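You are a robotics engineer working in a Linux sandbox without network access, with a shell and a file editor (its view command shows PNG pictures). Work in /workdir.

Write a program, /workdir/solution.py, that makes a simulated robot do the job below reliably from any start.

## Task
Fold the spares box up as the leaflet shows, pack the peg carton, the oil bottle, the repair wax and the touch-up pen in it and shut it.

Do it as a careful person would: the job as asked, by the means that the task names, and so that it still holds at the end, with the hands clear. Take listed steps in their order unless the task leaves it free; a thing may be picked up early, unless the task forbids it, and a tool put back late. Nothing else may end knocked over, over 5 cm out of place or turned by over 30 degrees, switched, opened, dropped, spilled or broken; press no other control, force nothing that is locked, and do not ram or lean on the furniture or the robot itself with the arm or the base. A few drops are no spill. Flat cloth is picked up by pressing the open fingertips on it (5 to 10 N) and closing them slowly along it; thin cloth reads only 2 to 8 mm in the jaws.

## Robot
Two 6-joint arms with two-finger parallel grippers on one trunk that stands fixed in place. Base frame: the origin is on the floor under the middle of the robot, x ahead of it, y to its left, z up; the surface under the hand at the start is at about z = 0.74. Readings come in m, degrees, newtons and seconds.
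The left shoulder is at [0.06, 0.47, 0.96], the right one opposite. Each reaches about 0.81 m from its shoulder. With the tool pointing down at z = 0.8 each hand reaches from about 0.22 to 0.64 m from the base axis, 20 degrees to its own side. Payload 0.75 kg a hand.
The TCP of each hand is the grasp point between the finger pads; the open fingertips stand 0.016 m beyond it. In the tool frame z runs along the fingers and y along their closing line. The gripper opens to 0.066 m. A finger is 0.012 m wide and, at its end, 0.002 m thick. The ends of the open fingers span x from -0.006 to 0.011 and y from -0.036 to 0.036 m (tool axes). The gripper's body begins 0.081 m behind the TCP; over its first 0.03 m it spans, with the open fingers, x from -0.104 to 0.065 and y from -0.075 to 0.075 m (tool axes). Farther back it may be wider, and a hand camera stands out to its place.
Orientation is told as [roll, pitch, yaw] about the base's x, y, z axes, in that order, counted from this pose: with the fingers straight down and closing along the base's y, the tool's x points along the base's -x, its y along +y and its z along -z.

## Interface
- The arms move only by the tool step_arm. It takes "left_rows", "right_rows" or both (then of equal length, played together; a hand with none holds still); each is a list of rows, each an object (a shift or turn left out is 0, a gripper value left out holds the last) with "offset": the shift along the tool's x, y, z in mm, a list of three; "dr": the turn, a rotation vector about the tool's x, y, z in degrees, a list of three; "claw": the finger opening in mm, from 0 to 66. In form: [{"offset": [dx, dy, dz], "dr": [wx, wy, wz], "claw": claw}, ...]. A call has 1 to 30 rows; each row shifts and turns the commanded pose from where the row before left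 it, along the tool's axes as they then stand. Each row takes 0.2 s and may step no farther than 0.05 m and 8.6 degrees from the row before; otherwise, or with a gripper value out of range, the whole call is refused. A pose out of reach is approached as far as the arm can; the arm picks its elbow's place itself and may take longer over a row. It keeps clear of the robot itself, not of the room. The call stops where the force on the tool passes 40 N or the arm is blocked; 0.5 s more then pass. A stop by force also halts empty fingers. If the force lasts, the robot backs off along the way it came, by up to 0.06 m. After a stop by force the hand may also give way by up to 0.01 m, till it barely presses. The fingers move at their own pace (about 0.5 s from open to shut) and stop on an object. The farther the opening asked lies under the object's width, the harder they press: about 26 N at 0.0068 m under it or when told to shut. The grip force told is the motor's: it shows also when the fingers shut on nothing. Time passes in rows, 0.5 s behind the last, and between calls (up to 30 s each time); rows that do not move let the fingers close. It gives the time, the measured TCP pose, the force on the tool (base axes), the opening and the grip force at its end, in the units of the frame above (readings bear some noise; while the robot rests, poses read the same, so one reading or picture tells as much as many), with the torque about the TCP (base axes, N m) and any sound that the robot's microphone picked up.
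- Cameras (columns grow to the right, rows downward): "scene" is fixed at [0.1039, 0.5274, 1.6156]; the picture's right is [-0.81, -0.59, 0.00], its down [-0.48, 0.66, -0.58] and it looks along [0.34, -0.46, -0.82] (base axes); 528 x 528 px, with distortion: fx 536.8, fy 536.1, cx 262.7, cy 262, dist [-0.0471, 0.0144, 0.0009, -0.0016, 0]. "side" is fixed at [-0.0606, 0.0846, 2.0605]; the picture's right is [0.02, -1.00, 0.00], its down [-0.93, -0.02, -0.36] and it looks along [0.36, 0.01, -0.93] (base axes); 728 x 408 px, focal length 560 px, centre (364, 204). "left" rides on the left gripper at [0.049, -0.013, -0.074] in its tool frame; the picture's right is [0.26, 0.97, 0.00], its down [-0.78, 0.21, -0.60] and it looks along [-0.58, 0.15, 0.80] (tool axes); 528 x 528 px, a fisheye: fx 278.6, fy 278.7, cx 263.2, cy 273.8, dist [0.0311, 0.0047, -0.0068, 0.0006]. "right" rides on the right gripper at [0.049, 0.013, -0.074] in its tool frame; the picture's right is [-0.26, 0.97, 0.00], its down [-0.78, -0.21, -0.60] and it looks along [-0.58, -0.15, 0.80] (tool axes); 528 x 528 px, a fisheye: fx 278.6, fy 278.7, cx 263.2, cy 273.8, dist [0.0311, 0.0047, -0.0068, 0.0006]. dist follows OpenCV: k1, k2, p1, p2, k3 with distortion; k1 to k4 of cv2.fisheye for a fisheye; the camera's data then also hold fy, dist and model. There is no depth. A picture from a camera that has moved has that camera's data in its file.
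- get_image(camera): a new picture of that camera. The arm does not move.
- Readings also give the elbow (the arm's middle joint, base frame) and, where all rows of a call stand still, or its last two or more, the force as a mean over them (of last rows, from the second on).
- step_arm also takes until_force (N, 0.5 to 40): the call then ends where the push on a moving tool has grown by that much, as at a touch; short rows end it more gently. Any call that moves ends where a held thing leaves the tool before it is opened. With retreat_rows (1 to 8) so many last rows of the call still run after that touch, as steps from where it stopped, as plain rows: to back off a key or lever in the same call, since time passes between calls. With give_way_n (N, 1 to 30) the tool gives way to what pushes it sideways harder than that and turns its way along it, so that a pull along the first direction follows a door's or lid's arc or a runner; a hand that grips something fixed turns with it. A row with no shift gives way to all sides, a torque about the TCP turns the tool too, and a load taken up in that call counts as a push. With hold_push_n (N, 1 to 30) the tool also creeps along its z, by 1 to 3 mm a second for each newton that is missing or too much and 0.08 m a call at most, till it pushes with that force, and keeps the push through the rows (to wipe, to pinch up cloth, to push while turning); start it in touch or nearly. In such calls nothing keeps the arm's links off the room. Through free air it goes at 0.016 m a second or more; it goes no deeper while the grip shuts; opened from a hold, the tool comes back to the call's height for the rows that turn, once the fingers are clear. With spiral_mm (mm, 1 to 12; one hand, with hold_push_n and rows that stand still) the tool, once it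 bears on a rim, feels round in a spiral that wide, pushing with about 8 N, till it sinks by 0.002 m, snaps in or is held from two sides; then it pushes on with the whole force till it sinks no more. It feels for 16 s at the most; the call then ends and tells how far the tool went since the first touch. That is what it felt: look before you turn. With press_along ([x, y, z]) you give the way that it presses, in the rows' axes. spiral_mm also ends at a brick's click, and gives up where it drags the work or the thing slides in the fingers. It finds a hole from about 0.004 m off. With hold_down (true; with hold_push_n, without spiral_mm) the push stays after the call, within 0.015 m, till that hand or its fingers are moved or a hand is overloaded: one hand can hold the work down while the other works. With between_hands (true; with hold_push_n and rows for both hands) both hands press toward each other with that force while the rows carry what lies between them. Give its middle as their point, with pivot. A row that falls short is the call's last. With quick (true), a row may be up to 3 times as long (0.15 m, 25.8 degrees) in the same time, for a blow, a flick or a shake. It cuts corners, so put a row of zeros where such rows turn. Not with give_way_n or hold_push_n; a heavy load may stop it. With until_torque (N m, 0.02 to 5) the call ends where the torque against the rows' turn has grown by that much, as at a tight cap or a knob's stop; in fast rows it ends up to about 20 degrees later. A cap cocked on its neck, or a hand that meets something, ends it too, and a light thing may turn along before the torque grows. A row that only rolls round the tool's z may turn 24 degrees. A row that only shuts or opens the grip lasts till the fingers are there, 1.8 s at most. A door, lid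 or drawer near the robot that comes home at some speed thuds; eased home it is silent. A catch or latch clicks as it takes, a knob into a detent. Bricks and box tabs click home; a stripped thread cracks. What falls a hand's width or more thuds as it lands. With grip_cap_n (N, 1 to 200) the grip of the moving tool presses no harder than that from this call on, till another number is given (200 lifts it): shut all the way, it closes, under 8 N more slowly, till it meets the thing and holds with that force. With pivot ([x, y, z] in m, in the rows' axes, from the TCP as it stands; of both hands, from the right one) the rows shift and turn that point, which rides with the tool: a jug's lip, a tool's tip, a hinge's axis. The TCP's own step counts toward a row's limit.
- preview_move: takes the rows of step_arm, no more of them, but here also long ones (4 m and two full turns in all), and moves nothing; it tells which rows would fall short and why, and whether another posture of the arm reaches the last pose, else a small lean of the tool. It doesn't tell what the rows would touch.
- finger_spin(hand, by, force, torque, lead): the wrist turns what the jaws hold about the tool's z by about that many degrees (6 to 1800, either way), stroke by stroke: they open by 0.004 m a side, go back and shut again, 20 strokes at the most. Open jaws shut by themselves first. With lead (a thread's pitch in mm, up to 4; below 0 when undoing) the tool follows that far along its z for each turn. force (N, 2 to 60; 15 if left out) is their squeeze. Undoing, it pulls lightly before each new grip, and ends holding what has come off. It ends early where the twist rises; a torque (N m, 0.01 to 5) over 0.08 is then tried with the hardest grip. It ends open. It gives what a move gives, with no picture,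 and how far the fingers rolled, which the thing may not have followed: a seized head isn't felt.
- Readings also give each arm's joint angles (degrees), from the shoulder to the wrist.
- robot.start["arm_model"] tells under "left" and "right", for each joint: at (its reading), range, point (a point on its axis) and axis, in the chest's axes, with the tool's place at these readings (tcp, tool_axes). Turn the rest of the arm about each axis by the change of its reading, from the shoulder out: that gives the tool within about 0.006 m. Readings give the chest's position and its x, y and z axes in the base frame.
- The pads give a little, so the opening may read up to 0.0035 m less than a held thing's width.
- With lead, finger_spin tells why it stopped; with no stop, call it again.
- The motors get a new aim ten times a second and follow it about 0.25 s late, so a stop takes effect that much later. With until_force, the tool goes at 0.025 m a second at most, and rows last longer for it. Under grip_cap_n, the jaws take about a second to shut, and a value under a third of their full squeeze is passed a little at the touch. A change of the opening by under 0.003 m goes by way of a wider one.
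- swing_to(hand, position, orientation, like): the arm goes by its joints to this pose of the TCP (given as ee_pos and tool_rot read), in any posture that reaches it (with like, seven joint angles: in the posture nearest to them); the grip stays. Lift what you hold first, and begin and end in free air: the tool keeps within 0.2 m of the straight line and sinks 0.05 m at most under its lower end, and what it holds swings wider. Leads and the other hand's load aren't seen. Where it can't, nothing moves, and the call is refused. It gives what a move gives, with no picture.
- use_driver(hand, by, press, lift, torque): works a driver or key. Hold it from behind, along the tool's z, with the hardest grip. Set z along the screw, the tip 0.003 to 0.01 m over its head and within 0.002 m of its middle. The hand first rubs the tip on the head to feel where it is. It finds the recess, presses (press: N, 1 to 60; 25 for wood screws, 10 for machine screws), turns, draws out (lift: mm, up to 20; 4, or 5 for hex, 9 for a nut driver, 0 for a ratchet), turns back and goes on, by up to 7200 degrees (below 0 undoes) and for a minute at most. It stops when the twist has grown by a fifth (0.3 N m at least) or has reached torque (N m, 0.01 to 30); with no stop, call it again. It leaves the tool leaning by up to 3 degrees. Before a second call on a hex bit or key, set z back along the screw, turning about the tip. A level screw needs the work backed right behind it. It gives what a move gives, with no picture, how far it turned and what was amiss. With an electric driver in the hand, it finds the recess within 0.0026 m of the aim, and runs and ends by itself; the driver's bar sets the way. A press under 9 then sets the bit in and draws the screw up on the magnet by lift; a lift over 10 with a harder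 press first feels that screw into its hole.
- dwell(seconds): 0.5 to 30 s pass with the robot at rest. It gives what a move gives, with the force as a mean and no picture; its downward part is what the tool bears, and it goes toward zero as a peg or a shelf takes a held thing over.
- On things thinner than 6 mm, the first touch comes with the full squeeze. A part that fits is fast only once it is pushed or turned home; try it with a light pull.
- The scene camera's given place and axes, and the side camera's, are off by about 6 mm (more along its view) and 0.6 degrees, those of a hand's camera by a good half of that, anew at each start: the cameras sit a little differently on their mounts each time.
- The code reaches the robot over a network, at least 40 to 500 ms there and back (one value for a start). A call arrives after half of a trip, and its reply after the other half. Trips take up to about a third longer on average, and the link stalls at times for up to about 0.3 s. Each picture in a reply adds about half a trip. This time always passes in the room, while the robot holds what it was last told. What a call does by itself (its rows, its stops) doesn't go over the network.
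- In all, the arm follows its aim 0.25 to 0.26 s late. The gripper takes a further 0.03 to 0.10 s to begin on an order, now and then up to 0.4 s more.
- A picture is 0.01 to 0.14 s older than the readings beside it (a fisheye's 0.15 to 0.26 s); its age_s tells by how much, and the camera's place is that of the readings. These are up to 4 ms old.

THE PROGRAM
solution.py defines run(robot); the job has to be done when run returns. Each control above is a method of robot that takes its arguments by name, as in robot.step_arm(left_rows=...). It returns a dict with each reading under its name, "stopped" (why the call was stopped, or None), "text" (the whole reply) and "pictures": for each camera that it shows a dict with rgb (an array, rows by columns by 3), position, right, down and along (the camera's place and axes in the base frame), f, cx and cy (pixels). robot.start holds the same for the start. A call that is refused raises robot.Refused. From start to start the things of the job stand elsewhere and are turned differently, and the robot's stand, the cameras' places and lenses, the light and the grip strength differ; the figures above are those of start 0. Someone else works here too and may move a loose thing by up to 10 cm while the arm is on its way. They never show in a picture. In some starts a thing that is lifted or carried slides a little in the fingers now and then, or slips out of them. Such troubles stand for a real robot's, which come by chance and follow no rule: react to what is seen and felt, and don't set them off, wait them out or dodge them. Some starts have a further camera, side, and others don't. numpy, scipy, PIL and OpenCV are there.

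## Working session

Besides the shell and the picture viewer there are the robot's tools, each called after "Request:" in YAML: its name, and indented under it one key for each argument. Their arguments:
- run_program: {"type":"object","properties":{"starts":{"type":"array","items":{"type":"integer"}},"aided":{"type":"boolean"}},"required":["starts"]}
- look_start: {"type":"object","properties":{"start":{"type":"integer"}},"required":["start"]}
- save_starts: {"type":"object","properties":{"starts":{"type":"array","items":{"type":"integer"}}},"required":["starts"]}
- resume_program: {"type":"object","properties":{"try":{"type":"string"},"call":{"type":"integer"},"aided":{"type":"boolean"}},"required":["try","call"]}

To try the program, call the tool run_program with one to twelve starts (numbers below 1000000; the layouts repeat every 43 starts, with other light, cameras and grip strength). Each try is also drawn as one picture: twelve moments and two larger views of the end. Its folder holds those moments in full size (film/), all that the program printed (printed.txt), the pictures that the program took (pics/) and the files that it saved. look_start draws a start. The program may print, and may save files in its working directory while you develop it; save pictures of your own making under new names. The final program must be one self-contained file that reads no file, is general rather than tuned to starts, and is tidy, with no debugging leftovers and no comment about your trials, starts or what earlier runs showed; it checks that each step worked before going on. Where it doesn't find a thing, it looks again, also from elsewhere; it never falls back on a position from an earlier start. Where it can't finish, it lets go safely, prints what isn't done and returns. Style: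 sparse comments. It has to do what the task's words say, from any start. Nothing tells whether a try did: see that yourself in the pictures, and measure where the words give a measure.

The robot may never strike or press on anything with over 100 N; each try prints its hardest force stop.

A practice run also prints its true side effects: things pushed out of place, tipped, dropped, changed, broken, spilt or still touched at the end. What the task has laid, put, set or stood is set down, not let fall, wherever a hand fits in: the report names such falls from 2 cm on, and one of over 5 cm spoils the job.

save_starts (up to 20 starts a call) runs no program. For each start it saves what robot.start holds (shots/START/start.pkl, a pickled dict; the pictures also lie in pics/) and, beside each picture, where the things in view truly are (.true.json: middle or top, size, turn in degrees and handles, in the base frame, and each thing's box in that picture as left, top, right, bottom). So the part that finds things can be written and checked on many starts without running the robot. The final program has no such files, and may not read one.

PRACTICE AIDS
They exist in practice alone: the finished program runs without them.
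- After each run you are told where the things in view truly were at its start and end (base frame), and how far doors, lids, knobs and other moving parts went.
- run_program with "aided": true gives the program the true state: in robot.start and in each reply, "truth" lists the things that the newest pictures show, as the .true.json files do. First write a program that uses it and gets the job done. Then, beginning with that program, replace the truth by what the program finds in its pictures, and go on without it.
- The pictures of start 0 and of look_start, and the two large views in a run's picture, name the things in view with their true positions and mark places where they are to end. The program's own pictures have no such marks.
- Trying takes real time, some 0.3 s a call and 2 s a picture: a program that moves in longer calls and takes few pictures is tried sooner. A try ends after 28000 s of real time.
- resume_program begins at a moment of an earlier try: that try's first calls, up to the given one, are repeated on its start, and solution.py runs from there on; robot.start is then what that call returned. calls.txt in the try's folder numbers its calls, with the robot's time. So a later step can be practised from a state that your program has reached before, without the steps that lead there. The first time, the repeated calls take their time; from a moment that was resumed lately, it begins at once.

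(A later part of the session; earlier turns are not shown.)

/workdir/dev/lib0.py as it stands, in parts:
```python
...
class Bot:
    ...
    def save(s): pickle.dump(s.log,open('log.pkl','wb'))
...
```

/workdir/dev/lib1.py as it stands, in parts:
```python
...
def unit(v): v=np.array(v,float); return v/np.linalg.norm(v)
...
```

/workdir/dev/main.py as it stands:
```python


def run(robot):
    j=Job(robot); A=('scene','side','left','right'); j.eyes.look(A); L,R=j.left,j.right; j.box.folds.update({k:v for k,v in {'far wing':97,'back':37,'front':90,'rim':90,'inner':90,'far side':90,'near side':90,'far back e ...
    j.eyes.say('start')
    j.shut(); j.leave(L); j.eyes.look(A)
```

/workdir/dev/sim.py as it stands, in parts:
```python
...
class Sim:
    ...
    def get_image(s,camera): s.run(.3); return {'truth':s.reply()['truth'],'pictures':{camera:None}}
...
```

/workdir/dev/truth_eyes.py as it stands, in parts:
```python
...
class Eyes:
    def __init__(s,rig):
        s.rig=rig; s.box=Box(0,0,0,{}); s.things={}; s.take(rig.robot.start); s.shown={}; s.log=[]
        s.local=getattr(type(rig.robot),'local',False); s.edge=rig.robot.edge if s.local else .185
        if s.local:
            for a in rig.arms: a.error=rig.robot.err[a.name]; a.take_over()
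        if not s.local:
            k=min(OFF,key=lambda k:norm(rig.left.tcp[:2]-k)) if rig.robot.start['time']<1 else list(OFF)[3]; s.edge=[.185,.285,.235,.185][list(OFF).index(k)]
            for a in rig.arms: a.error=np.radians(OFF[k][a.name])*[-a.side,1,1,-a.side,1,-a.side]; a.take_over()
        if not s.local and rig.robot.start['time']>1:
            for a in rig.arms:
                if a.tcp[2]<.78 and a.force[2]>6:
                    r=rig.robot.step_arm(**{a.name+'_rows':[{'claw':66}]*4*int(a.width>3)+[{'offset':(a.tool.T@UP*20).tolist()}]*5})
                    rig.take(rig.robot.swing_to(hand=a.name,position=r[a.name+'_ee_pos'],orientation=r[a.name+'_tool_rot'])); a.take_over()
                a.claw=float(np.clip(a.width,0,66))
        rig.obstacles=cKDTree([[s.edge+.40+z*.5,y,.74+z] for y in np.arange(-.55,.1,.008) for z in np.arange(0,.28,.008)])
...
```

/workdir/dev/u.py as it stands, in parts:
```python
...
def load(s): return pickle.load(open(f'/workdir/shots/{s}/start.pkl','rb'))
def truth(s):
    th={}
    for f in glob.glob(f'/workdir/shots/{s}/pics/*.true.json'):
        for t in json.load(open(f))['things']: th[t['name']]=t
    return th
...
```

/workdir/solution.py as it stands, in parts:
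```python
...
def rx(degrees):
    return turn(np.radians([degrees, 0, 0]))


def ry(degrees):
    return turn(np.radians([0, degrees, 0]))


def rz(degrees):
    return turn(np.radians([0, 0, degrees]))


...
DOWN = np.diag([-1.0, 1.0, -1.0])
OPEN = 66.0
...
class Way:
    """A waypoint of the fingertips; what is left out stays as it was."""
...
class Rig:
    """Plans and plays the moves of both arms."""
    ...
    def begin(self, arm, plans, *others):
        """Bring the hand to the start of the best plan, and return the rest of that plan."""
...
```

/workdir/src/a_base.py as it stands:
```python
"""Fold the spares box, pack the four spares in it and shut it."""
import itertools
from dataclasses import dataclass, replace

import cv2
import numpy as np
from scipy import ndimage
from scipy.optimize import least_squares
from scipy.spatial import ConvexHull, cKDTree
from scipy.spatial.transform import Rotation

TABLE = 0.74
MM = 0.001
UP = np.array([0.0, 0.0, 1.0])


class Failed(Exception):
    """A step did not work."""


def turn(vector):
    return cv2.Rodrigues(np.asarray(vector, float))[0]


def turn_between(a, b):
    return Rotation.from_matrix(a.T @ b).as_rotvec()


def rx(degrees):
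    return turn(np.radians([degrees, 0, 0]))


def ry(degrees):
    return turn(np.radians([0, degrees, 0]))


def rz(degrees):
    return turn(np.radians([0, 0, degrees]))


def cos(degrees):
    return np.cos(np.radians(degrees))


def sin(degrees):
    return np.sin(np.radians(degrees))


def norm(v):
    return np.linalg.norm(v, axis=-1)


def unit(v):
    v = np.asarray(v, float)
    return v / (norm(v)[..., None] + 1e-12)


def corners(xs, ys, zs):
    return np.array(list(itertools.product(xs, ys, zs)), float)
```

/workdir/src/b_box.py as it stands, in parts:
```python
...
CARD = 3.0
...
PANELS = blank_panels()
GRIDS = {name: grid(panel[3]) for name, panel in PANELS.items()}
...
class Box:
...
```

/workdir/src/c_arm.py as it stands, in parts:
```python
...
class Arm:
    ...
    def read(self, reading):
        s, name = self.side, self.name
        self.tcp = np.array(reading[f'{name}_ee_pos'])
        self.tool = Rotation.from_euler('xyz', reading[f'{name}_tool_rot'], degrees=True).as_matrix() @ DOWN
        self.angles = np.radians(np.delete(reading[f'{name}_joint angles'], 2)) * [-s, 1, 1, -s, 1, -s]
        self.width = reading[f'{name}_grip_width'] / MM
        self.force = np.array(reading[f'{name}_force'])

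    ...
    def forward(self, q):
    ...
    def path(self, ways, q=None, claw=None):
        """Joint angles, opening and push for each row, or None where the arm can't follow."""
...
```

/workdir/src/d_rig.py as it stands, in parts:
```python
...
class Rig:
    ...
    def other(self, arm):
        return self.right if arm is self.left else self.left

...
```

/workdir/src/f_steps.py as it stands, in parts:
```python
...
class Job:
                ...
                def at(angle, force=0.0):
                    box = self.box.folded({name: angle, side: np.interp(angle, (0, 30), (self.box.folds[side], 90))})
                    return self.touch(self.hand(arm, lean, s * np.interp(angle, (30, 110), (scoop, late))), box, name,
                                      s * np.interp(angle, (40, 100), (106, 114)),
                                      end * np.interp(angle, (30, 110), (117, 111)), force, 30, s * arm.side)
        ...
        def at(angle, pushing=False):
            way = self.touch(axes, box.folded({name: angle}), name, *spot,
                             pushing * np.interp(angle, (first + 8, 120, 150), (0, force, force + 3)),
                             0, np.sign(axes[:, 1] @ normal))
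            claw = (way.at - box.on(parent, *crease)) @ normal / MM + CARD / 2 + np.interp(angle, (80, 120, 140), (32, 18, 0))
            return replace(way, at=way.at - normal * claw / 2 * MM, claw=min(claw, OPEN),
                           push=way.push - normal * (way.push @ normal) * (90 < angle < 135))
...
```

```bash
cd /workdir; cat > src/e_picture.py <<'E'


class Picture:
    def __init__(self, name, data, arm):
        self.name, self.arm, self.angles = name, arm, arm and arm.angles
        self.told = np.array(data['position']), np.column_stack([data[key] for key in ('right', 'down', 'along')])
        self.position, self.axes = self.told
        self.focal, self.centre = np.array([data['f'], data.get('fy', data['f'])]), np.array([data['cx'], data['cy']])
        self.dist, self.fisheye = np.array(data.get('dist', np.zeros(5))), data.get('model') == 'fisheye'
        self.slip = np.zeros(6)

        # The table serves as the reference for colour cast and brightness.
        rgb = cv2.GaussianBlur(np.asarray(data['rgb'], np.float32), (0, 0), 0.7) + 4
        warm, yellow = self.hues(rgb)
        table = (yellow - warm > 0.28) & (warm < 0.05) & (np.abs(yellow - 0.3) < 0.16) & (rgb[..., 1] > 45)
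        if table.sum() > 2000:
            rgb *= (np.array([89.6, 100, 75.6]) / rgb[table].mean(0)).astype(np.float32)
        warm, yellow = self.hues(rgb)
        self.rgb, self.light = rgb, rgb[..., 1].copy()
        self.green = (warm < 0.03) & (yellow > 0.13) & (yellow < 0.5) & (yellow - warm > 0.23) & (self.light > 22)
        self.card = (warm > 0.13) & (warm < 0.6) & (yellow > 0.13) & (yellow < 0.62) & (self.light > 18)
        self.white = (np.abs(warm - 0.02) < 0.1) & (np.abs(yellow) < 0.15) & (self.light > 95)
        self.layers = np.dstack([rgb[..., 0] - rgb[..., 1], self.light, self.card, self.green | self.white])

    @staticmethod
    def hues(rgb):
        return np.log(rgb[..., 0] / rgb[..., 1]), np.log(rgb[..., 1] / rgb[..., 2])

    def pose(self, errors):
        """The camera's true place and axes, given the errors of its mount and of its arm's joints."""
        position, axes = self.told
        position, axes = position + axes @ errors[:3], axes @ turn(errors[3:6])
        if not self.arm:
            return position, axes
        (told, told_axes, _), (tip, tip_axes, _) = (self.arm.forward(self.angles + e) for e in (0, errors[6:]))
        return tip + tip_axes @ told_axes.T @ (position - told), tip_axes @ told_axes.T @ axes

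    def project(self, points):
        x, y, z = np.moveaxis((points - self.position) @ self.axes, -1, 0)
        k = self.dist
        if self.fisheye:
            off = np.hypot(x, y) + 1e-9
            angle = np.minimum(np.arctan2(off, z), 1.6)
            scale = angle * np.polyval([*k[::-1], 1], angle ** 2) / off
            u, v = x * scale, y * scale
        else:
            x, y = x / np.maximum(z, 0.01), y / np.maximum(z, 0.01)
            r2 = np.minimum(x * x + y * y, 1)
            scale = 1 + r2 * (k[0] + r2 * (k[1] + r2 * k[4])) + 2 * (k[2] * y + k[3] * x)
            u, v = x * scale + k[3] * r2, y * scale + k[2] * r2
        return np.stack([u, v], -1) * self.focal + self.centre

    @staticmethod
    def sample(layer, pixels):
        flat = np.zeros((-(-(pixels.size + 1) // 2000) * 1000, 2), np.float32)
        flat[:pixels.size // 2] = pixels.reshape(-1, 2)
        values = cv2.remap(np.asarray(layer, np.float32), flat.reshape(-1, 1000, 2), None, cv2.INTER_LINEAR)
        return values.reshape(-1, *layer.shape[2:])[:pixels.size // 2].reshape(pixels.shape[:-1] + layer.shape[2:])

    def shows(self, layer, points):
        return self.sample(layer, self.project(points))


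def edge_samples():
    """Points along the panels' edges: panel index, place in the flat blank, and the way out."""
    rows = []
    for index, (_, _, _, outline) in enumerate(PANELS.values()):
        outline = np.c_[outline, np.zeros(len(outline))]
        for a, b in zip(outline, np.roll(outline, -1, 0)):
            out, count = np.cross(unit(b - a), UP), int(norm(b - a) / 6)
            out *= np.sign(out @ (a - outline.mean(0)))
            rows += [(index, (a + (b - a) * (i + 0.5) / count) * MM, out) for i in range(count)]
    return map(np.array, zip(*rows))


def slab(outline):
    sides = np.insert(ConvexHull(np.array(outline) * MM).equations, 2, 0, 1)
    return np.vstack([sides, [[0, 0, s, -CARD / 2 * MM] for s in (1, -1) * 3]])[:9]


NAMES = list(PANELS)
EDGE_PANEL, EDGE_POINT, EDGE_OUT = edge_samples()
SLABS = np.array([slab(panel[3]) for panel in PANELS.values()])


def family(name):
    return [name] + [kin for child in NAMES if PANELS[child][0] == name for kin in family(child)]


class Card:
    """The box's panels in space."""

    def __init__(self, box):
        frames = box.frames()
        self.rots, self.shifts = (np.array([frames[name][k] for name in NAMES]) for k in (0, 1))

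    def place(self, panel, points):
        return np.einsum('nij,nj->ni', self.rots[panel], points) + self.shifts[panel]

    def behind(self, eye, points):
        """How far beyond each point the line of sight first meets the card."""
        normals = (SLABS[..., :3] @ self.rots.transpose(0, 2, 1))
        start = (np.einsum('pki,pi->pk', normals, eye - self.shifts) + SLABS[..., 3]).astype(np.float32)
        rates = normals.astype(np.float32) @ unit(points - eye).T.astype(np.float32) + np.float32(1e-9)
        depth = -start[..., None] / rates
        enter, leave = np.where(rates < 0, depth, 0).max(1), np.where(rates > 0, depth, 9).min(1)
        return np.where(enter < leave, enter, 9).min(0) - norm(points - eye)


class Outline:
    """The edges of the card that a picture should show, and how well it shows them at each offset."""

    def __init__(self, picture, card, reach, panels=NAMES):
        chosen = np.isin(EDGE_PANEL, [NAMES.index(name) for name in panels])
        panel, local, eye = EDGE_PANEL[chosen], EDGE_POINT[chosen].copy(), picture.position
        out, face = np.einsum('nij,nj->ni', card.rots[panel], EDGE_OUT[chosen]), card.rots[panel, :, 2]
        sight = eye - card.place(panel, local)
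        local[:, 2] = -np.sign((sight * out).sum(1) * (sight * face).sum(1)) * CARD / 2 * MM
        points, along = card.place(panel, local), np.cross(face, out)
        away = unit(np.cross(along, sight))
        away *= np.sign((away * out).sum(1))[:, None]
        pixels, beyond = picture.project(points), card.behind(eye, points + 0.0025 * away)
        seen = ((card.behind(eye, points + 0.0002 * away) > 0) & (beyond > 0.006)
                & np.all((pixels > 3) & (pixels < np.array(picture.light.shape[::-1]) - 4), 1))
        self.panel, self.local, self.pixels, self.outer = panel[seen], local[seen], pixels[seen], beyond[seen] > 1
        across = unit(picture.project((points + along * MM)[seen]) - self.pixels)[:, ::-1] * [1, -1]
        step = ((picture.project((points + away * MM)[seen]) - self.pixels) * across).sum(1)
        self.across, self.scale = across * np.sign(step)[:, None], np.abs(step)

        self.reach = 1.5 + reach * self.scale
        width = int(2 * min(self.reach.max(initial=2), 45)) + 2
        self.offsets = np.arange(-width, width + 1) / 2
        line = self.pixels[:, None] + self.across[:, None] * (np.arange(-width - 4, width + 5) / 2)[:, None]
        red, light, brown, ground = np.moveaxis(picture.sample(picture.layers, line), -1, 0)
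        level = (light[:, :-8] + light[:, 8:]) / 2 + 8
        against_ground = np.maximum(red[:, 2:-6] - red[:, 6:-2], 0) / level / 0.2 * ground[:, 8:]
        against_card = np.abs(light[:, 2:-6] - light[:, 6:-2]) / level / 0.14 * brown[:, 8:]
        self.strength = np.where(self.outer[:, None], against_ground, against_card) * brown[:, :-8]
        self.covered = brown[:, width] + ground[:, width] < 0.5

    def best(self):
        """For each sample, the offset and the strength of the likeliest edge."""
        worth = np.tanh(self.strength) * np.maximum(1 - (self.offsets / self.reach[:, None]) ** 2 / 2, 0)
        worth[:, 1:-1] *= self.strength[:, 1:-1] >= np.maximum(self.strength[:, :-2], self.strength[:, 2:])
        around = worth[:, 2:-2].argmax(1)[:, None] + np.arange(5)
        peak = np.take_along_axis(self.strength, around, 1) ** 4 + 1e-9
        return (self.offsets[around] * peak).sum(1) / peak.sum(1), worth[:, 2:-2].max(1, initial=0)
E
cat > src/f_eyes.py <<'E'


MOUNT_SPREAD = np.array([0.003] * 3 + [0.007] * 3)
JOINT_SPREAD = np.radians([2, 1, 1, 4, 2, 3])
SLIP_SPREAD = np.array([0.0007] * 3 + [0.002] * 3)
PLACE = ('x', 'y', 'yaw')


def nudged(box, changes):
    """The box with its place (mm, degrees) and folds changed by so much."""
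    x, y, yaw = (changes.get(key, 0) for key in PLACE)
    return Box(box.x + x * MM, box.y + y * MM, box.yaw + yaw,
               {name: box.folds.get(name, 0) + changes.get(name, 0) for name in NAMES})


class Eyes:
    """Keeps track of the box, and of the errors in what the cameras and the joints tell."""

    def __init__(self, rig):
        self.rig = rig
        self.arms = {arm.name: arm for arm in rig.arms}
        self.fixed = [name for name in rig.robot.start['pictures'] if name not in self.arms]
        self.errors = {name: np.zeros(12) for name in [*self.arms, *self.fixed]}
        self.box = None

    def picture(self, name):
        reading = self.rig.robot.get_image(camera=name)
        picture = Picture(name, reading['pictures'][name], self.arms.get(name))
        self.settle(picture)
        return picture

    def settle(self, picture):
        picture.position, picture.axes = picture.pose(self.errors[picture.name] + np.r_[picture.slip, np.zeros(6)])

    def locate(self, pictures, box, shift, twist):
        """The place within so many mm and degrees where the box covers most brown and least green."""
        points = np.vstack([GRIDS[name][::11] @ rot.T + shift for name, (rot, shift) in box.frames().items() if name])
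        points = box.local(points) * MM
        while shift > 2:
            moves = corners(*(np.linspace(-span, span, 9) for span in (shift, shift, twist)))
            boxes = [nudged(box, dict(zip(PLACE, move))) for move in moves]
            places = np.array([points @ option.axes.T + option.at(0, 0, 0) for option in boxes], np.float32)
            scores = -1e-4 * norm(moves / [shift, shift, twist])
            for picture in pictures:
                blur = shift / 8 * MM * picture.focal[0] / norm(picture.position - box.at(0, 0, 0))
                layer = cv2.GaussianBlur(np.float32(0.3 * picture.card - picture.green), (0, 0), max(blur, 0.5))
                scores += picture.shows(layer, places).mean(1)
            box, shift, twist = boxes[scores.argmax()], shift / 2.2, twist / 2.2
        return box

    def fit(self, pictures, box, spreads, reaches, calibrate=False):
        """Bring the card's edges onto those in the pictures. Spreads tell what may change, and how readily."""
        keys, cameras = list(spreads), list(self.errors) * calibrate
        spread = np.concatenate([list(spreads.values()), *[SLIP_SPREAD] * len(pictures),
                                 *[np.r_[MOUNT_SPREAD * (1 if name in self.arms else 2.5), JOINT_SPREAD] for name in cameras]])
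        state = np.concatenate([np.zeros(len(keys)), *[picture.slip for picture in pictures],
                                *[self.errors[name] for name in cameras]])
        slips = len(keys) + np.arange(6 * len(pictures)).reshape(-1, 6)
        errors = dict(zip(cameras, len(keys) + slips.size + np.arange(12 * len(cameras)).reshape(-1, 12)))
        fitted = box
        for reach in reaches:
            card, varied = Card(fitted), [Card(nudged(fitted, {key: 0.01})) for key in keys]
            information, pull = np.diag(spread ** -2.0), -state / spread ** 2
            for picture, own in zip(pictures, slips):
                edges = Outline(picture, card, reach)
                miss, worth = edges.best()
                points = card.place(edges.panel, edges.local)
                slope = np.stack([((picture.project(points + 1e-5 * axis) - edges.pixels) * edges.across).sum(1) / 1e-5
                                  for axis in np.eye(3)], 1)
                poses = [picture.pose(self.errors[picture.name] + step) for step in 1e-4 * np.eye(13, 12, -1)]
                motions = np.array([np.r_[position - poses[0][0], axes @ turn_between(poses[0][1], axes)]
                                    for position, axes in poses[1:]]) / 1e-4
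                by_camera = -np.c_[slope, np.cross(points - picture.position, slope)] @ motions.T
                by_box = [((other.place(edges.panel, edges.local) - points) * slope).sum(1) / 0.01 for other in varied]
                columns = np.r_[:len(keys), own, errors.get(picture.name, own[:0])]
                jacobian = np.column_stack([*by_box, by_camera[:, :6], by_camera])[:, :len(columns)]
                noise = (0.5 + (0.3 + reach / 5) * edges.scale) * np.where(edges.outer, 1, 2.5)
                weight = (worth > 0.3) * worth / (1 + (miss / (edges.reach / 2.5)) ** 2) / (2 * noise) ** 2
                information[np.ix_(columns, columns)] += jacobian.T * weight @ jacobian
                pull[columns] += jacobian.T * weight @ miss
            state = state + np.linalg.solve(information, pull)
            fitted = nudged(box, dict(zip(keys, state)))
            self.errors.update({name: state[columns] for name, columns in errors.items()})
            for picture, own in zip(pictures, slips):
                picture.slip = state[own]
                self.settle(picture)
        return fitted

    @staticmethod
    def match(pictures, box, panels=NAMES, reach=2):
        """How many of the panels' edge samples the pictures bear out, and how many they should."""
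        card, found, due = Card(box), 0.0, 0.0
        for picture in pictures:
            edges = Outline(picture, card, reach, panels)
            found, due = found + edges.best()[1][~edges.covered].sum(), due + np.sum(~edges.covered)
        return found, due
E
cat > dev/g.py <<'E'
import sys,types,glob,os,pickle,time
sys.path.insert(0,'/workdir/dev')
import numpy as np,cv2,u
from PIL import Image
np.set_printoptions(precision=1,suppress=True,linewidth=200)
G=types.ModuleType('G2'); sys.modules['G2']=G
for f in sorted(glob.glob('/workdir/src/[a-z]_*.py')): exec(compile(open(f).read(),f,'exec'),G.__dict__)
class FakeRig:
    def __init__(s,start):
        s.robot=types.SimpleNamespace(start=start); s.left,s.right=s.arms=(G.Arm('left',start),G.Arm('right',start))
def tbox(b): return G.Box(*b['centre'][:2],b['yaw']%360-180,{})
def diff(a,b): return np.array([(a.x-b.x)*1e3,(a.y-b.y)*1e3,a.yaw-b.yaw])
def draw(p,box,reach=2):
    im=np.clip(p.rgb*1.2,0,255).astype(np.uint8).copy(); e=G.Outline(p,G.Card(box),reach); m,w=e.best()
    for px,o,w_,c in zip(e.pixels,e.outer,w,e.covered): cv2.circle(im,tuple(int(v) for v in px.round()),1,(128,128,128) if c else (255,0,0) if w_<.3 else (0,255,255) if o else (255,255,0),-1)
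    return im
def sheet(ims,cols,size,out='/workdir/v/a.png'):
    ims=[cv2.resize(i,(size,size),interpolation=cv2.INTER_AREA) for i in ims]; ims+=[0*ims[0]]*(-len(ims)%cols)
    Image.fromarray(np.vstack([np.hstack(ims[i:i+cols]) for i in range(0,len(ims),cols)])).save(out)
E
git -C /workdir status 2>/dev/null | head -1; mv src/f_steps.py src/h_steps.py; grep -n "src/" dev/*.py dev/mk.sh | cut -c1-200
cat > /tmp/t.py <<'E'
import sys; sys.path.insert(0,'/workdir/dev')
from g import *
for n in range(20):
    st=u.load(n); T=tbox(u.truth(n)['spares box']); E=G.Eyes(FakeRig(st)); t=time.time()
    P=[G.Picture(c,st['pictures'][c],E.arms.get(c)) for c in ['scene']]
    b=E.locate(P,G.Box(.4,-.05,0,{}),240,60); b2=E.fit(P,b,dict(x=30,y=30,yaw=9),(15,8,4,3))
    print(n,diff(b,T),diff(b2,T),np.round(E.match(P,b2)),round(time.time()-t,1))
E
python3 /tmp/t.py
```

```text
dev/g.py:7:for f in sorted(glob.glob('/workdir/src/[a-z]_*.py')): exec(compile(open(f).read(),f,'exec'),G.__dict__)
dev/sim.py:8:exec(''.join(open(f'/workdir/src/{f}.py').read() for f in('a_base','b_box','c_arm')),G.__dict__)
dev/mk.sh:1:cd /workdir; cat src/a_base.py src/b_box.py src/c_arm.py src/d_rig.py dev/truth_eyes.py src/f_*.py dev/main.py > solution.py
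0 [-5.3 -3.7 -0.4] [-3.4 -4.1 -0.2] [132. 218.] 0.5
1 [ 0.6 -6.   0.2] [  3.6 -10.7   0.7] [132. 210.] 0.5
2 [ 1.9 -0.7 -0.1] [-0.1 -3.5 -0. ] [147. 235.] 0.4
3 [ 8.9  0.6 -0.6] [ 8.5 -1.8 -0.6] [140. 246.] 0.5
4 [-13.2   4.7   0.6] [-15.4  -0.1   0.6] [158. 258.] 0.5
5 [ 0.4  8.9 -1.2] [ 0.3 10.4 -0.1] [100. 226.] 0.5
6 [ 2.1 -6.4 -0.4] [ 1.8 -4.3 -0.3] [110. 205.] 0.4
7 [-1.5  1.6  0. ] [-2.5 -3.8  0.2] [161. 251.] 0.4
8 [5.1 2.7 0.4] [ 3.3 -2.4  0.4] [157. 258.] 0.5
9 [ -6.2 -17.4   0.5] [ -3.3 -10.8   0.5] [158. 251.] 0.5
10 [-3.6 -6.2 -0. ] [-3.4 -7.2  0.1] [138. 220.] 0.4
11 [2.5 8.9 0.3] [ 3.4 11.4  0.2] [153. 246.] 0.4
12 [-7.5  6.8 -0.3] [-7.6  3.3 -0.5] [119. 254.] 0.4
13 [ -1.8 -13.7   0.7] [ 4.8 -6.   0.6] [116. 177.] 0.4
14 [-19.1  10.6   1.2] [-15.3   7.5   0.8] [130. 254.] 0.4
15 [-12.7  -2.5   1. ] [-12.1  -3.4   0.8] [151. 249.] 0.4
16 [-5.  -6.   0.3] [-6.6 -9.7  0.2] [165. 249.] 0.4
17 [-5.  19.2  0.7] [-6.3 13.1  0.8] [137. 246.] 0.4
18 [ 1.1  6.1 -0.3] [ 1.9  3.1 -0.3] [113. 206.] 0.4
19 [32.7  0.2 44.7] [34.4  8.8 45.9] [ 13. 239.] 0.5
```

```bash
cd /workdir; cat > /tmp/t.py <<'E'
import sys; sys.path.insert(0,'/workdir/dev')
from g import *
ims=[]
for n,c in((19,'scene'),(12,'scene'),(13,'right'),(19,'left')):
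    st=u.load(n); T=tbox(u.truth(n)['spares box']); E=G.Eyes(FakeRig(st))
    p=G.Picture(c,st['pictures'][c],E.arms.get(c)); b=E.fit([p],T,dict(x=1,y=1,yaw=1),(20,15,8,4,3),True)
    ims+=[draw(p,b),(np.dstack([p.card,p.green,p.white])*255).astype(np.uint8)]
sheet(ims,4,440)
E
python3 /tmp/t.py
```

```text
(no output)
```

View /workdir/v/a.png

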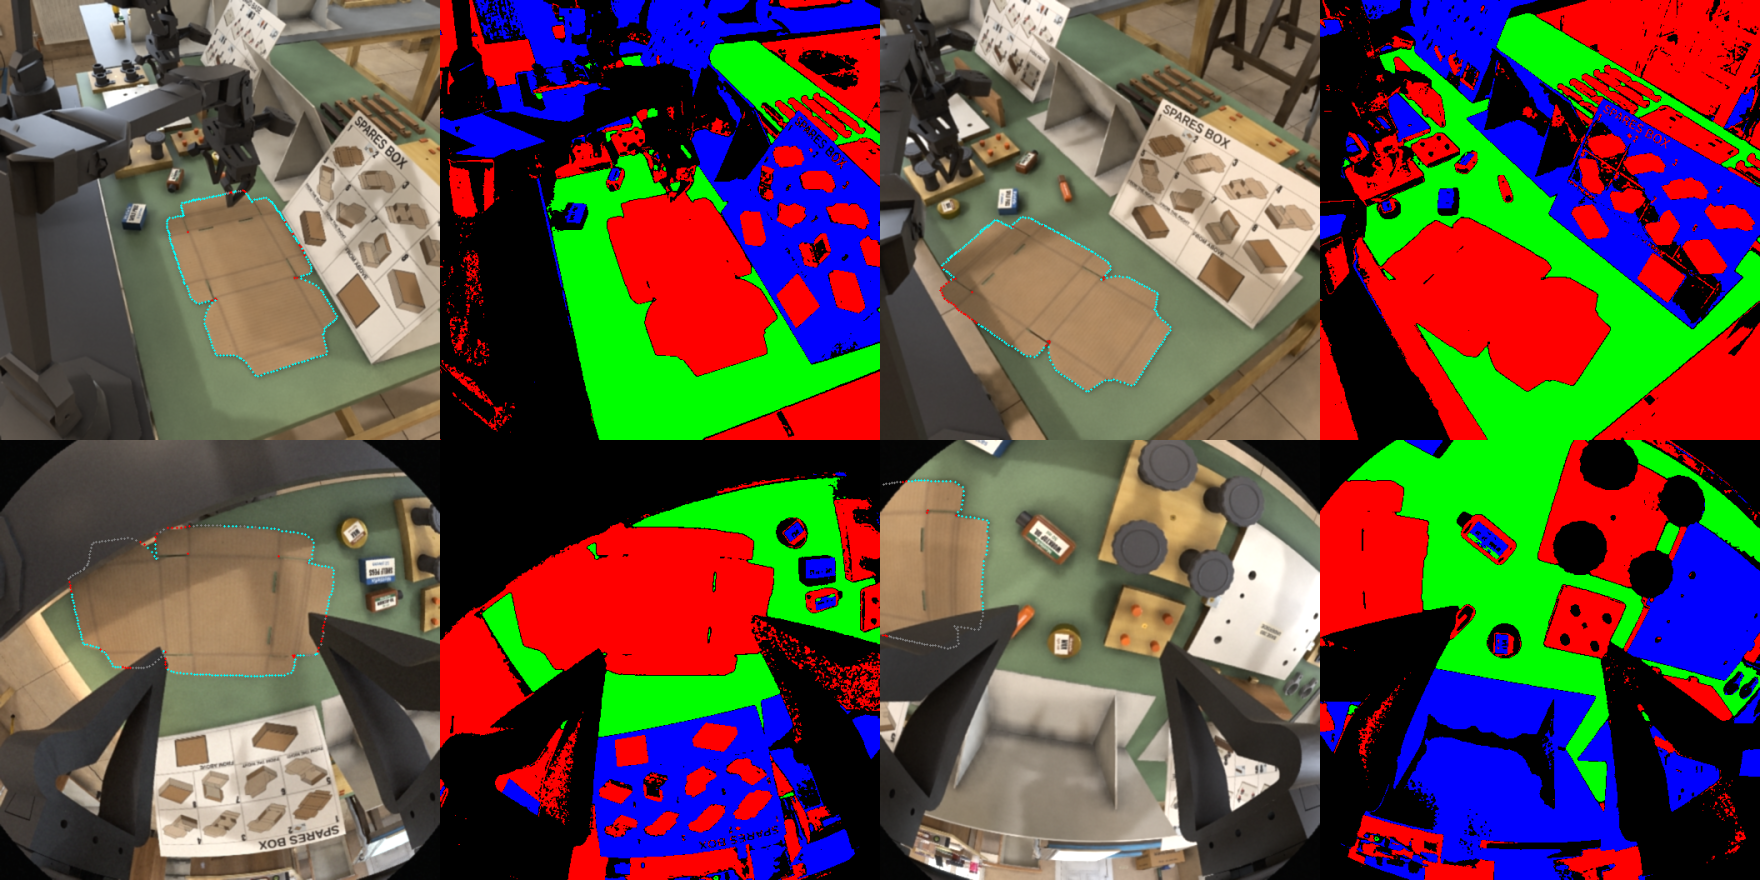

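```bash
cd /workdir; python3 - <<'E'
s=open('src/e_picture.py').read()
s=s.replace("self.covered = brown[:, width] + ground[:, width] < 0.5","self.covered = (brown + ground)[:, width - 2:width + 11].mean(1) < 0.6")
open('src/e_picture.py','w').write(s)
s=open('src/f_eyes.py').read()
s=s.replace("np.float32(0.3 * picture.card - picture.green)","np.float32(0.3 * picture.card - picture.green - 0.3 * picture.white)")
open('src/f_eyes.py','w').write(s)
E
cat > /tmp/t.py <<'E'
import sys; sys.path.insert(0,'/workdir/dev')
from g import *
for s in [0,9,11,16]:
    L=[e for e in pickle.load(open(f'/workdir/runs/003_start{s}/log.pkl','rb')) if e['tag']=='pic']
    st=u.load(s); T=tbox(u.truth(s)['spares box']); E=G.Eyes(FakeRig(st)); t=time.time()
    P=[G.Picture(c,st['pictures'][c],None) for c in ['scene','side']]
    b=E.locate(P,G.Box(.4,-.05,0,{}),240,60); S=dict(x=30,y=30,yaw=9); b=E.fit(P,b,S,(15,8,4,3),True)
    for h in('right','left'):
      Lh=[e for e in L if e['cam']==h]
      for e in Lh[:12]:
        E.arms[h].read(e['r']); p=G.Picture(h,e['pic'],E.arms[h]); E.settle(p)
        old=dict(E.errors)
        if sum(q.name==h for q in P)<1: E.fit([p],b,{},(30,25,20,14,9,6,4),True); E.errors={**old,h:E.errors[h]}
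        P.append(p); b=E.fit(P,b,S,(10,6,3),True)
    b=E.fit(P,b,S,(2,1,1),True)
    print(s,len(L),diff(b,T),round(time.time()-t),[int(100*np.divide(*E.match([p],b,reach=1))) for p in P])
    for a in E.arms.values(): print('  ',a.name,np.degrees(E.errors[a.name][6:])*[-a.side,1,1,-a.side,1,-a.side],E.errors[a.name][:3]*1e3,np.degrees(E.errors[a.name][3:6]),'slip',np.std([p.slip*[1e3,1e3,1e3,57,57,57] for p in P if p.arm is a],0))
E
python3 /tmp/t.py
```

```text
0 32 [ 1.2 -1.8  0.1] 8 [65, 67, 55, 58, 62, 60, 63, 62, 63, 57, 61, 61, 59, 60, 59, 64, 63, 57, 62, 63, 65, 63, 56, 63, 62, 61]
   left [-0.8 -0.2 -0.   2.8 -0.2 -1.7] [ 4.6 -3.3 -3.1] [-0.   0.2  0.1] slip [0.3 0.3 0.3 0.  0.  0. ]
   right [ 0.1  0.3 -0.4 -0.2  0.   1. ] [ 2.5 -1.2  1.9] [-0.   0.1  0. ] slip [0.2 0.1 0.2 0.  0.  0. ]
9 32 [ 0.2 -1.1  0. ] 7 [64, 66, 49, 51, 62, 61, 59, 55, 52, 56, 55, 53, 50, 66, 59, 64, 55, 55, 58, 64, 55, 54, 56, 62, 61, 64]
   left [-0.6 -0.1 -0.1  2.5 -0.7  1.9] [-0.9 -2.2 -2.6] [-0.2 -0.1 -0.1] slip [0.2 0.3 0.3 0.  0.  0. ]
   right [-1.8 -0.3  0.3  4.8  0.5  2.5] [ 0.1 -0.7  5.2] [-0.2 -0.   0. ] slip [0.2 0.2 0.2 0.  0.  0. ]
11 32 [-0.4 -1.9 -0.1] 8 [64, 70, 50, 50, 58, 57, 57, 55, 54, 54, 55, 54, 55, 52, 52, 65, 57, 61, 56, 64, 61, 57, 59, 51, 58, 55]
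   left [-0.9 -0.6  1.   3.1 -0.6 -0.7] [0.4 4.6 1.6] [-0.1 -0.1 -0.1] slip [0.3 0.3 0.3 0.  0.1 0. ]
   right [-0.8  0.2 -0.4  1.2  1.8 -2.9] [ 1.7 -2.4 -1. ] [-0.1 -0.2 -0.2] slip [0.2 0.2 0.2 0.  0.  0. ]
16 32 [-1.3  1.9  0.4] 7 [66, 69, 56, 57, 62, 57, 60, 61, 64, 57, 62, 57, 62, 63, 54, 61, 58, 59, 60, 62, 61, 62, 51, 59, 53, 58]
   left [-2.3  0.1 -0.3  5.1  1.9 -0.8] [-2.4 -1.   3.3] [-0.4 -0.1  0. ] slip [0.2 0.3 0.3 0.  0.  0. ]
   right [ 0.2  0.2 -0.4  1.1  0.2  1.9] [ 2.3 -1.  -0.5] [-0.1  0.6  0.5] slip [0.1 0.1 0.2 0.  0.  0. ]
```

```bash
cd /workdir; sed -i 's|level / 0.2 \* ground|level / 0.12 * ground|' src/e_picture.py
cat > dev/main.py <<'E'


# x, y, z, lean, tilt, spin
TOURS = {
    'right': [(0.33, -0.25, 0.97, 0, 0, -90), (0.38, -0.06, 0.95, 20, 0, -90), (0.45, -0.25, 0.87, 0, -10, -90),
              (0.30, -0.15, 0.86, 20, 0, -45), (0.42, -0.10, 0.85, 40, 0, 0), (0.34, -0.15, 0.87, 10, -10, 60),
              (0.35, -0.26, 0.85, 0, 0, 0), (0.40, -0.2, 0.87, 50, -10, -60), (0.34, -0.32, 0.92, 10, 0, -30)],
    'left': [(0.33, 0.25, 0.98, 0, 0, 90), (0.47, 0.22, 0.95, 0, -5, 90), (0.45, 0.05, 0.92, 20, -10, 90),
             (0.28, 0.08, 0.91, 10, 0, 90), (0.33, -0.05, 0.86, 30, 0, 45), (0.42, -0.08, 0.85, 45, -10, 0),
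             (0.32, -0.02, 0.86, 15, 0, 0), (0.38, -0.02, 0.87, 15, -20, -60), (0.36, 0.12, 0.93, 0, -10, -90),
             (0.36, 0.18, 0.94, 10, 0, 0)],
}


def run(robot):
    rig = Rig(robot); eyes = Eyes(rig); log=[]
    rig.obstacles = cKDTree([[9, 9, 9]]); rig.box = Box(0, 0, 0, {})
    def pic(name):
        p = eyes.picture(name); log.append((name, p.angles))
    for arm in rig.arms[::-1]:
        pic(arm.name)
        for *spot, lean, tilt, spin in TOURS[arm.name]:
            axes = ry(tilt) @ rx(-arm.side * lean) @ rz(spin - arm.side * 90) @ DOWN
            try:
                rig.begin(arm, [[Way(np.array(spot), axes, OPEN)]])
            except Failed as e:
                print(arm.name, spot, e); continue
            pic(arm.name)
        for c in eyes.fixed: pic(c)
    import pickle; pickle.dump(log, open('log.pkl', 'wb'))
E
echo 'cd /workdir; cat src/[a-z]_*.py dev/main.py > solution.py' > dev/mk.sh; sh dev/mk.sh
cat > /tmp/t.py <<'E'
import sys; sys.path.insert(0,'/workdir/dev')
from g import *
exec(open('/workdir/dev/main.py').read(),G.__dict__)
class Rb:
    def __init__(s,st): s.start=st
    def preview_move(s,**k): return {'text':''}
def mv(self,plan,**k):
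    for a,w in plan.items(): st=a.path(w); a.rows(st); N.append(len(st)); Q.append(a.joints)
G.Rig.move=mv; G.Eyes.picture=lambda s,n:types.SimpleNamespace(angles=0)
os.chdir('/tmp')
for n in range(20):
    N=[];Q=[]; G.run(Rb(u.load(n))); print(n,N) if n<3 else 0
print(np.degrees(Q).round())
E
python3 /tmp/t.py
```

```text
0 [10, 8, 8, 11, 10, 13, 12, 14, 11, 8, 6, 7, 7, 10, 11, 8, 13, 8, 17]
1 [5, 8, 8, 11, 10, 13, 12, 14, 11, 5, 6, 7, 7, 10, 11, 8, 13, 8, 17]
2 [5, 8, 8, 11, 10, 13, 12, 14, 11, 6, 6, 7, 7, 10, 11, 8, 13, 8, 17]
[[  39.    0.  104.   -0.   76.   39.]
 [  46.   23.   79.   15.   65.   41.]
 [  32.   19.   99.   -7.   53.   35.]
 [  46.   10.  118.   22.   40.  -15.]
 [  33.   27.  100.   54.   42.  -95.]
 [  50.   12.  111.   -2.   43. -100.]
 [  36.   11.  115.    0.   54.  -54.]
 [  18.   15.  123.   77.   45.  -77.]
 [  22.   -5.  121.   11.   61.  -43.]
 [ -39.   -0.  103.   -0.   78.  -39.]
 [ -32.   23.   77.    3.   76.  -33.]
 [ -44.   31.   72.   -9.   56.  -39.]
 [ -58.   16.   96.   -6.   60.  -55.]
 [ -57.   35.   79.  -24.   43.    3.]
 [ -50.   44.   72.  -46.   30.   78.]
 [ -59.   36.   73.   -9.   58.   35.]
 [ -60.   35.   76.   13.   47.   85.]
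 [ -53.   18.   89.    9.   68.  124.]
 [ -40.   10.   98.   -8.   66.   53.]]
```

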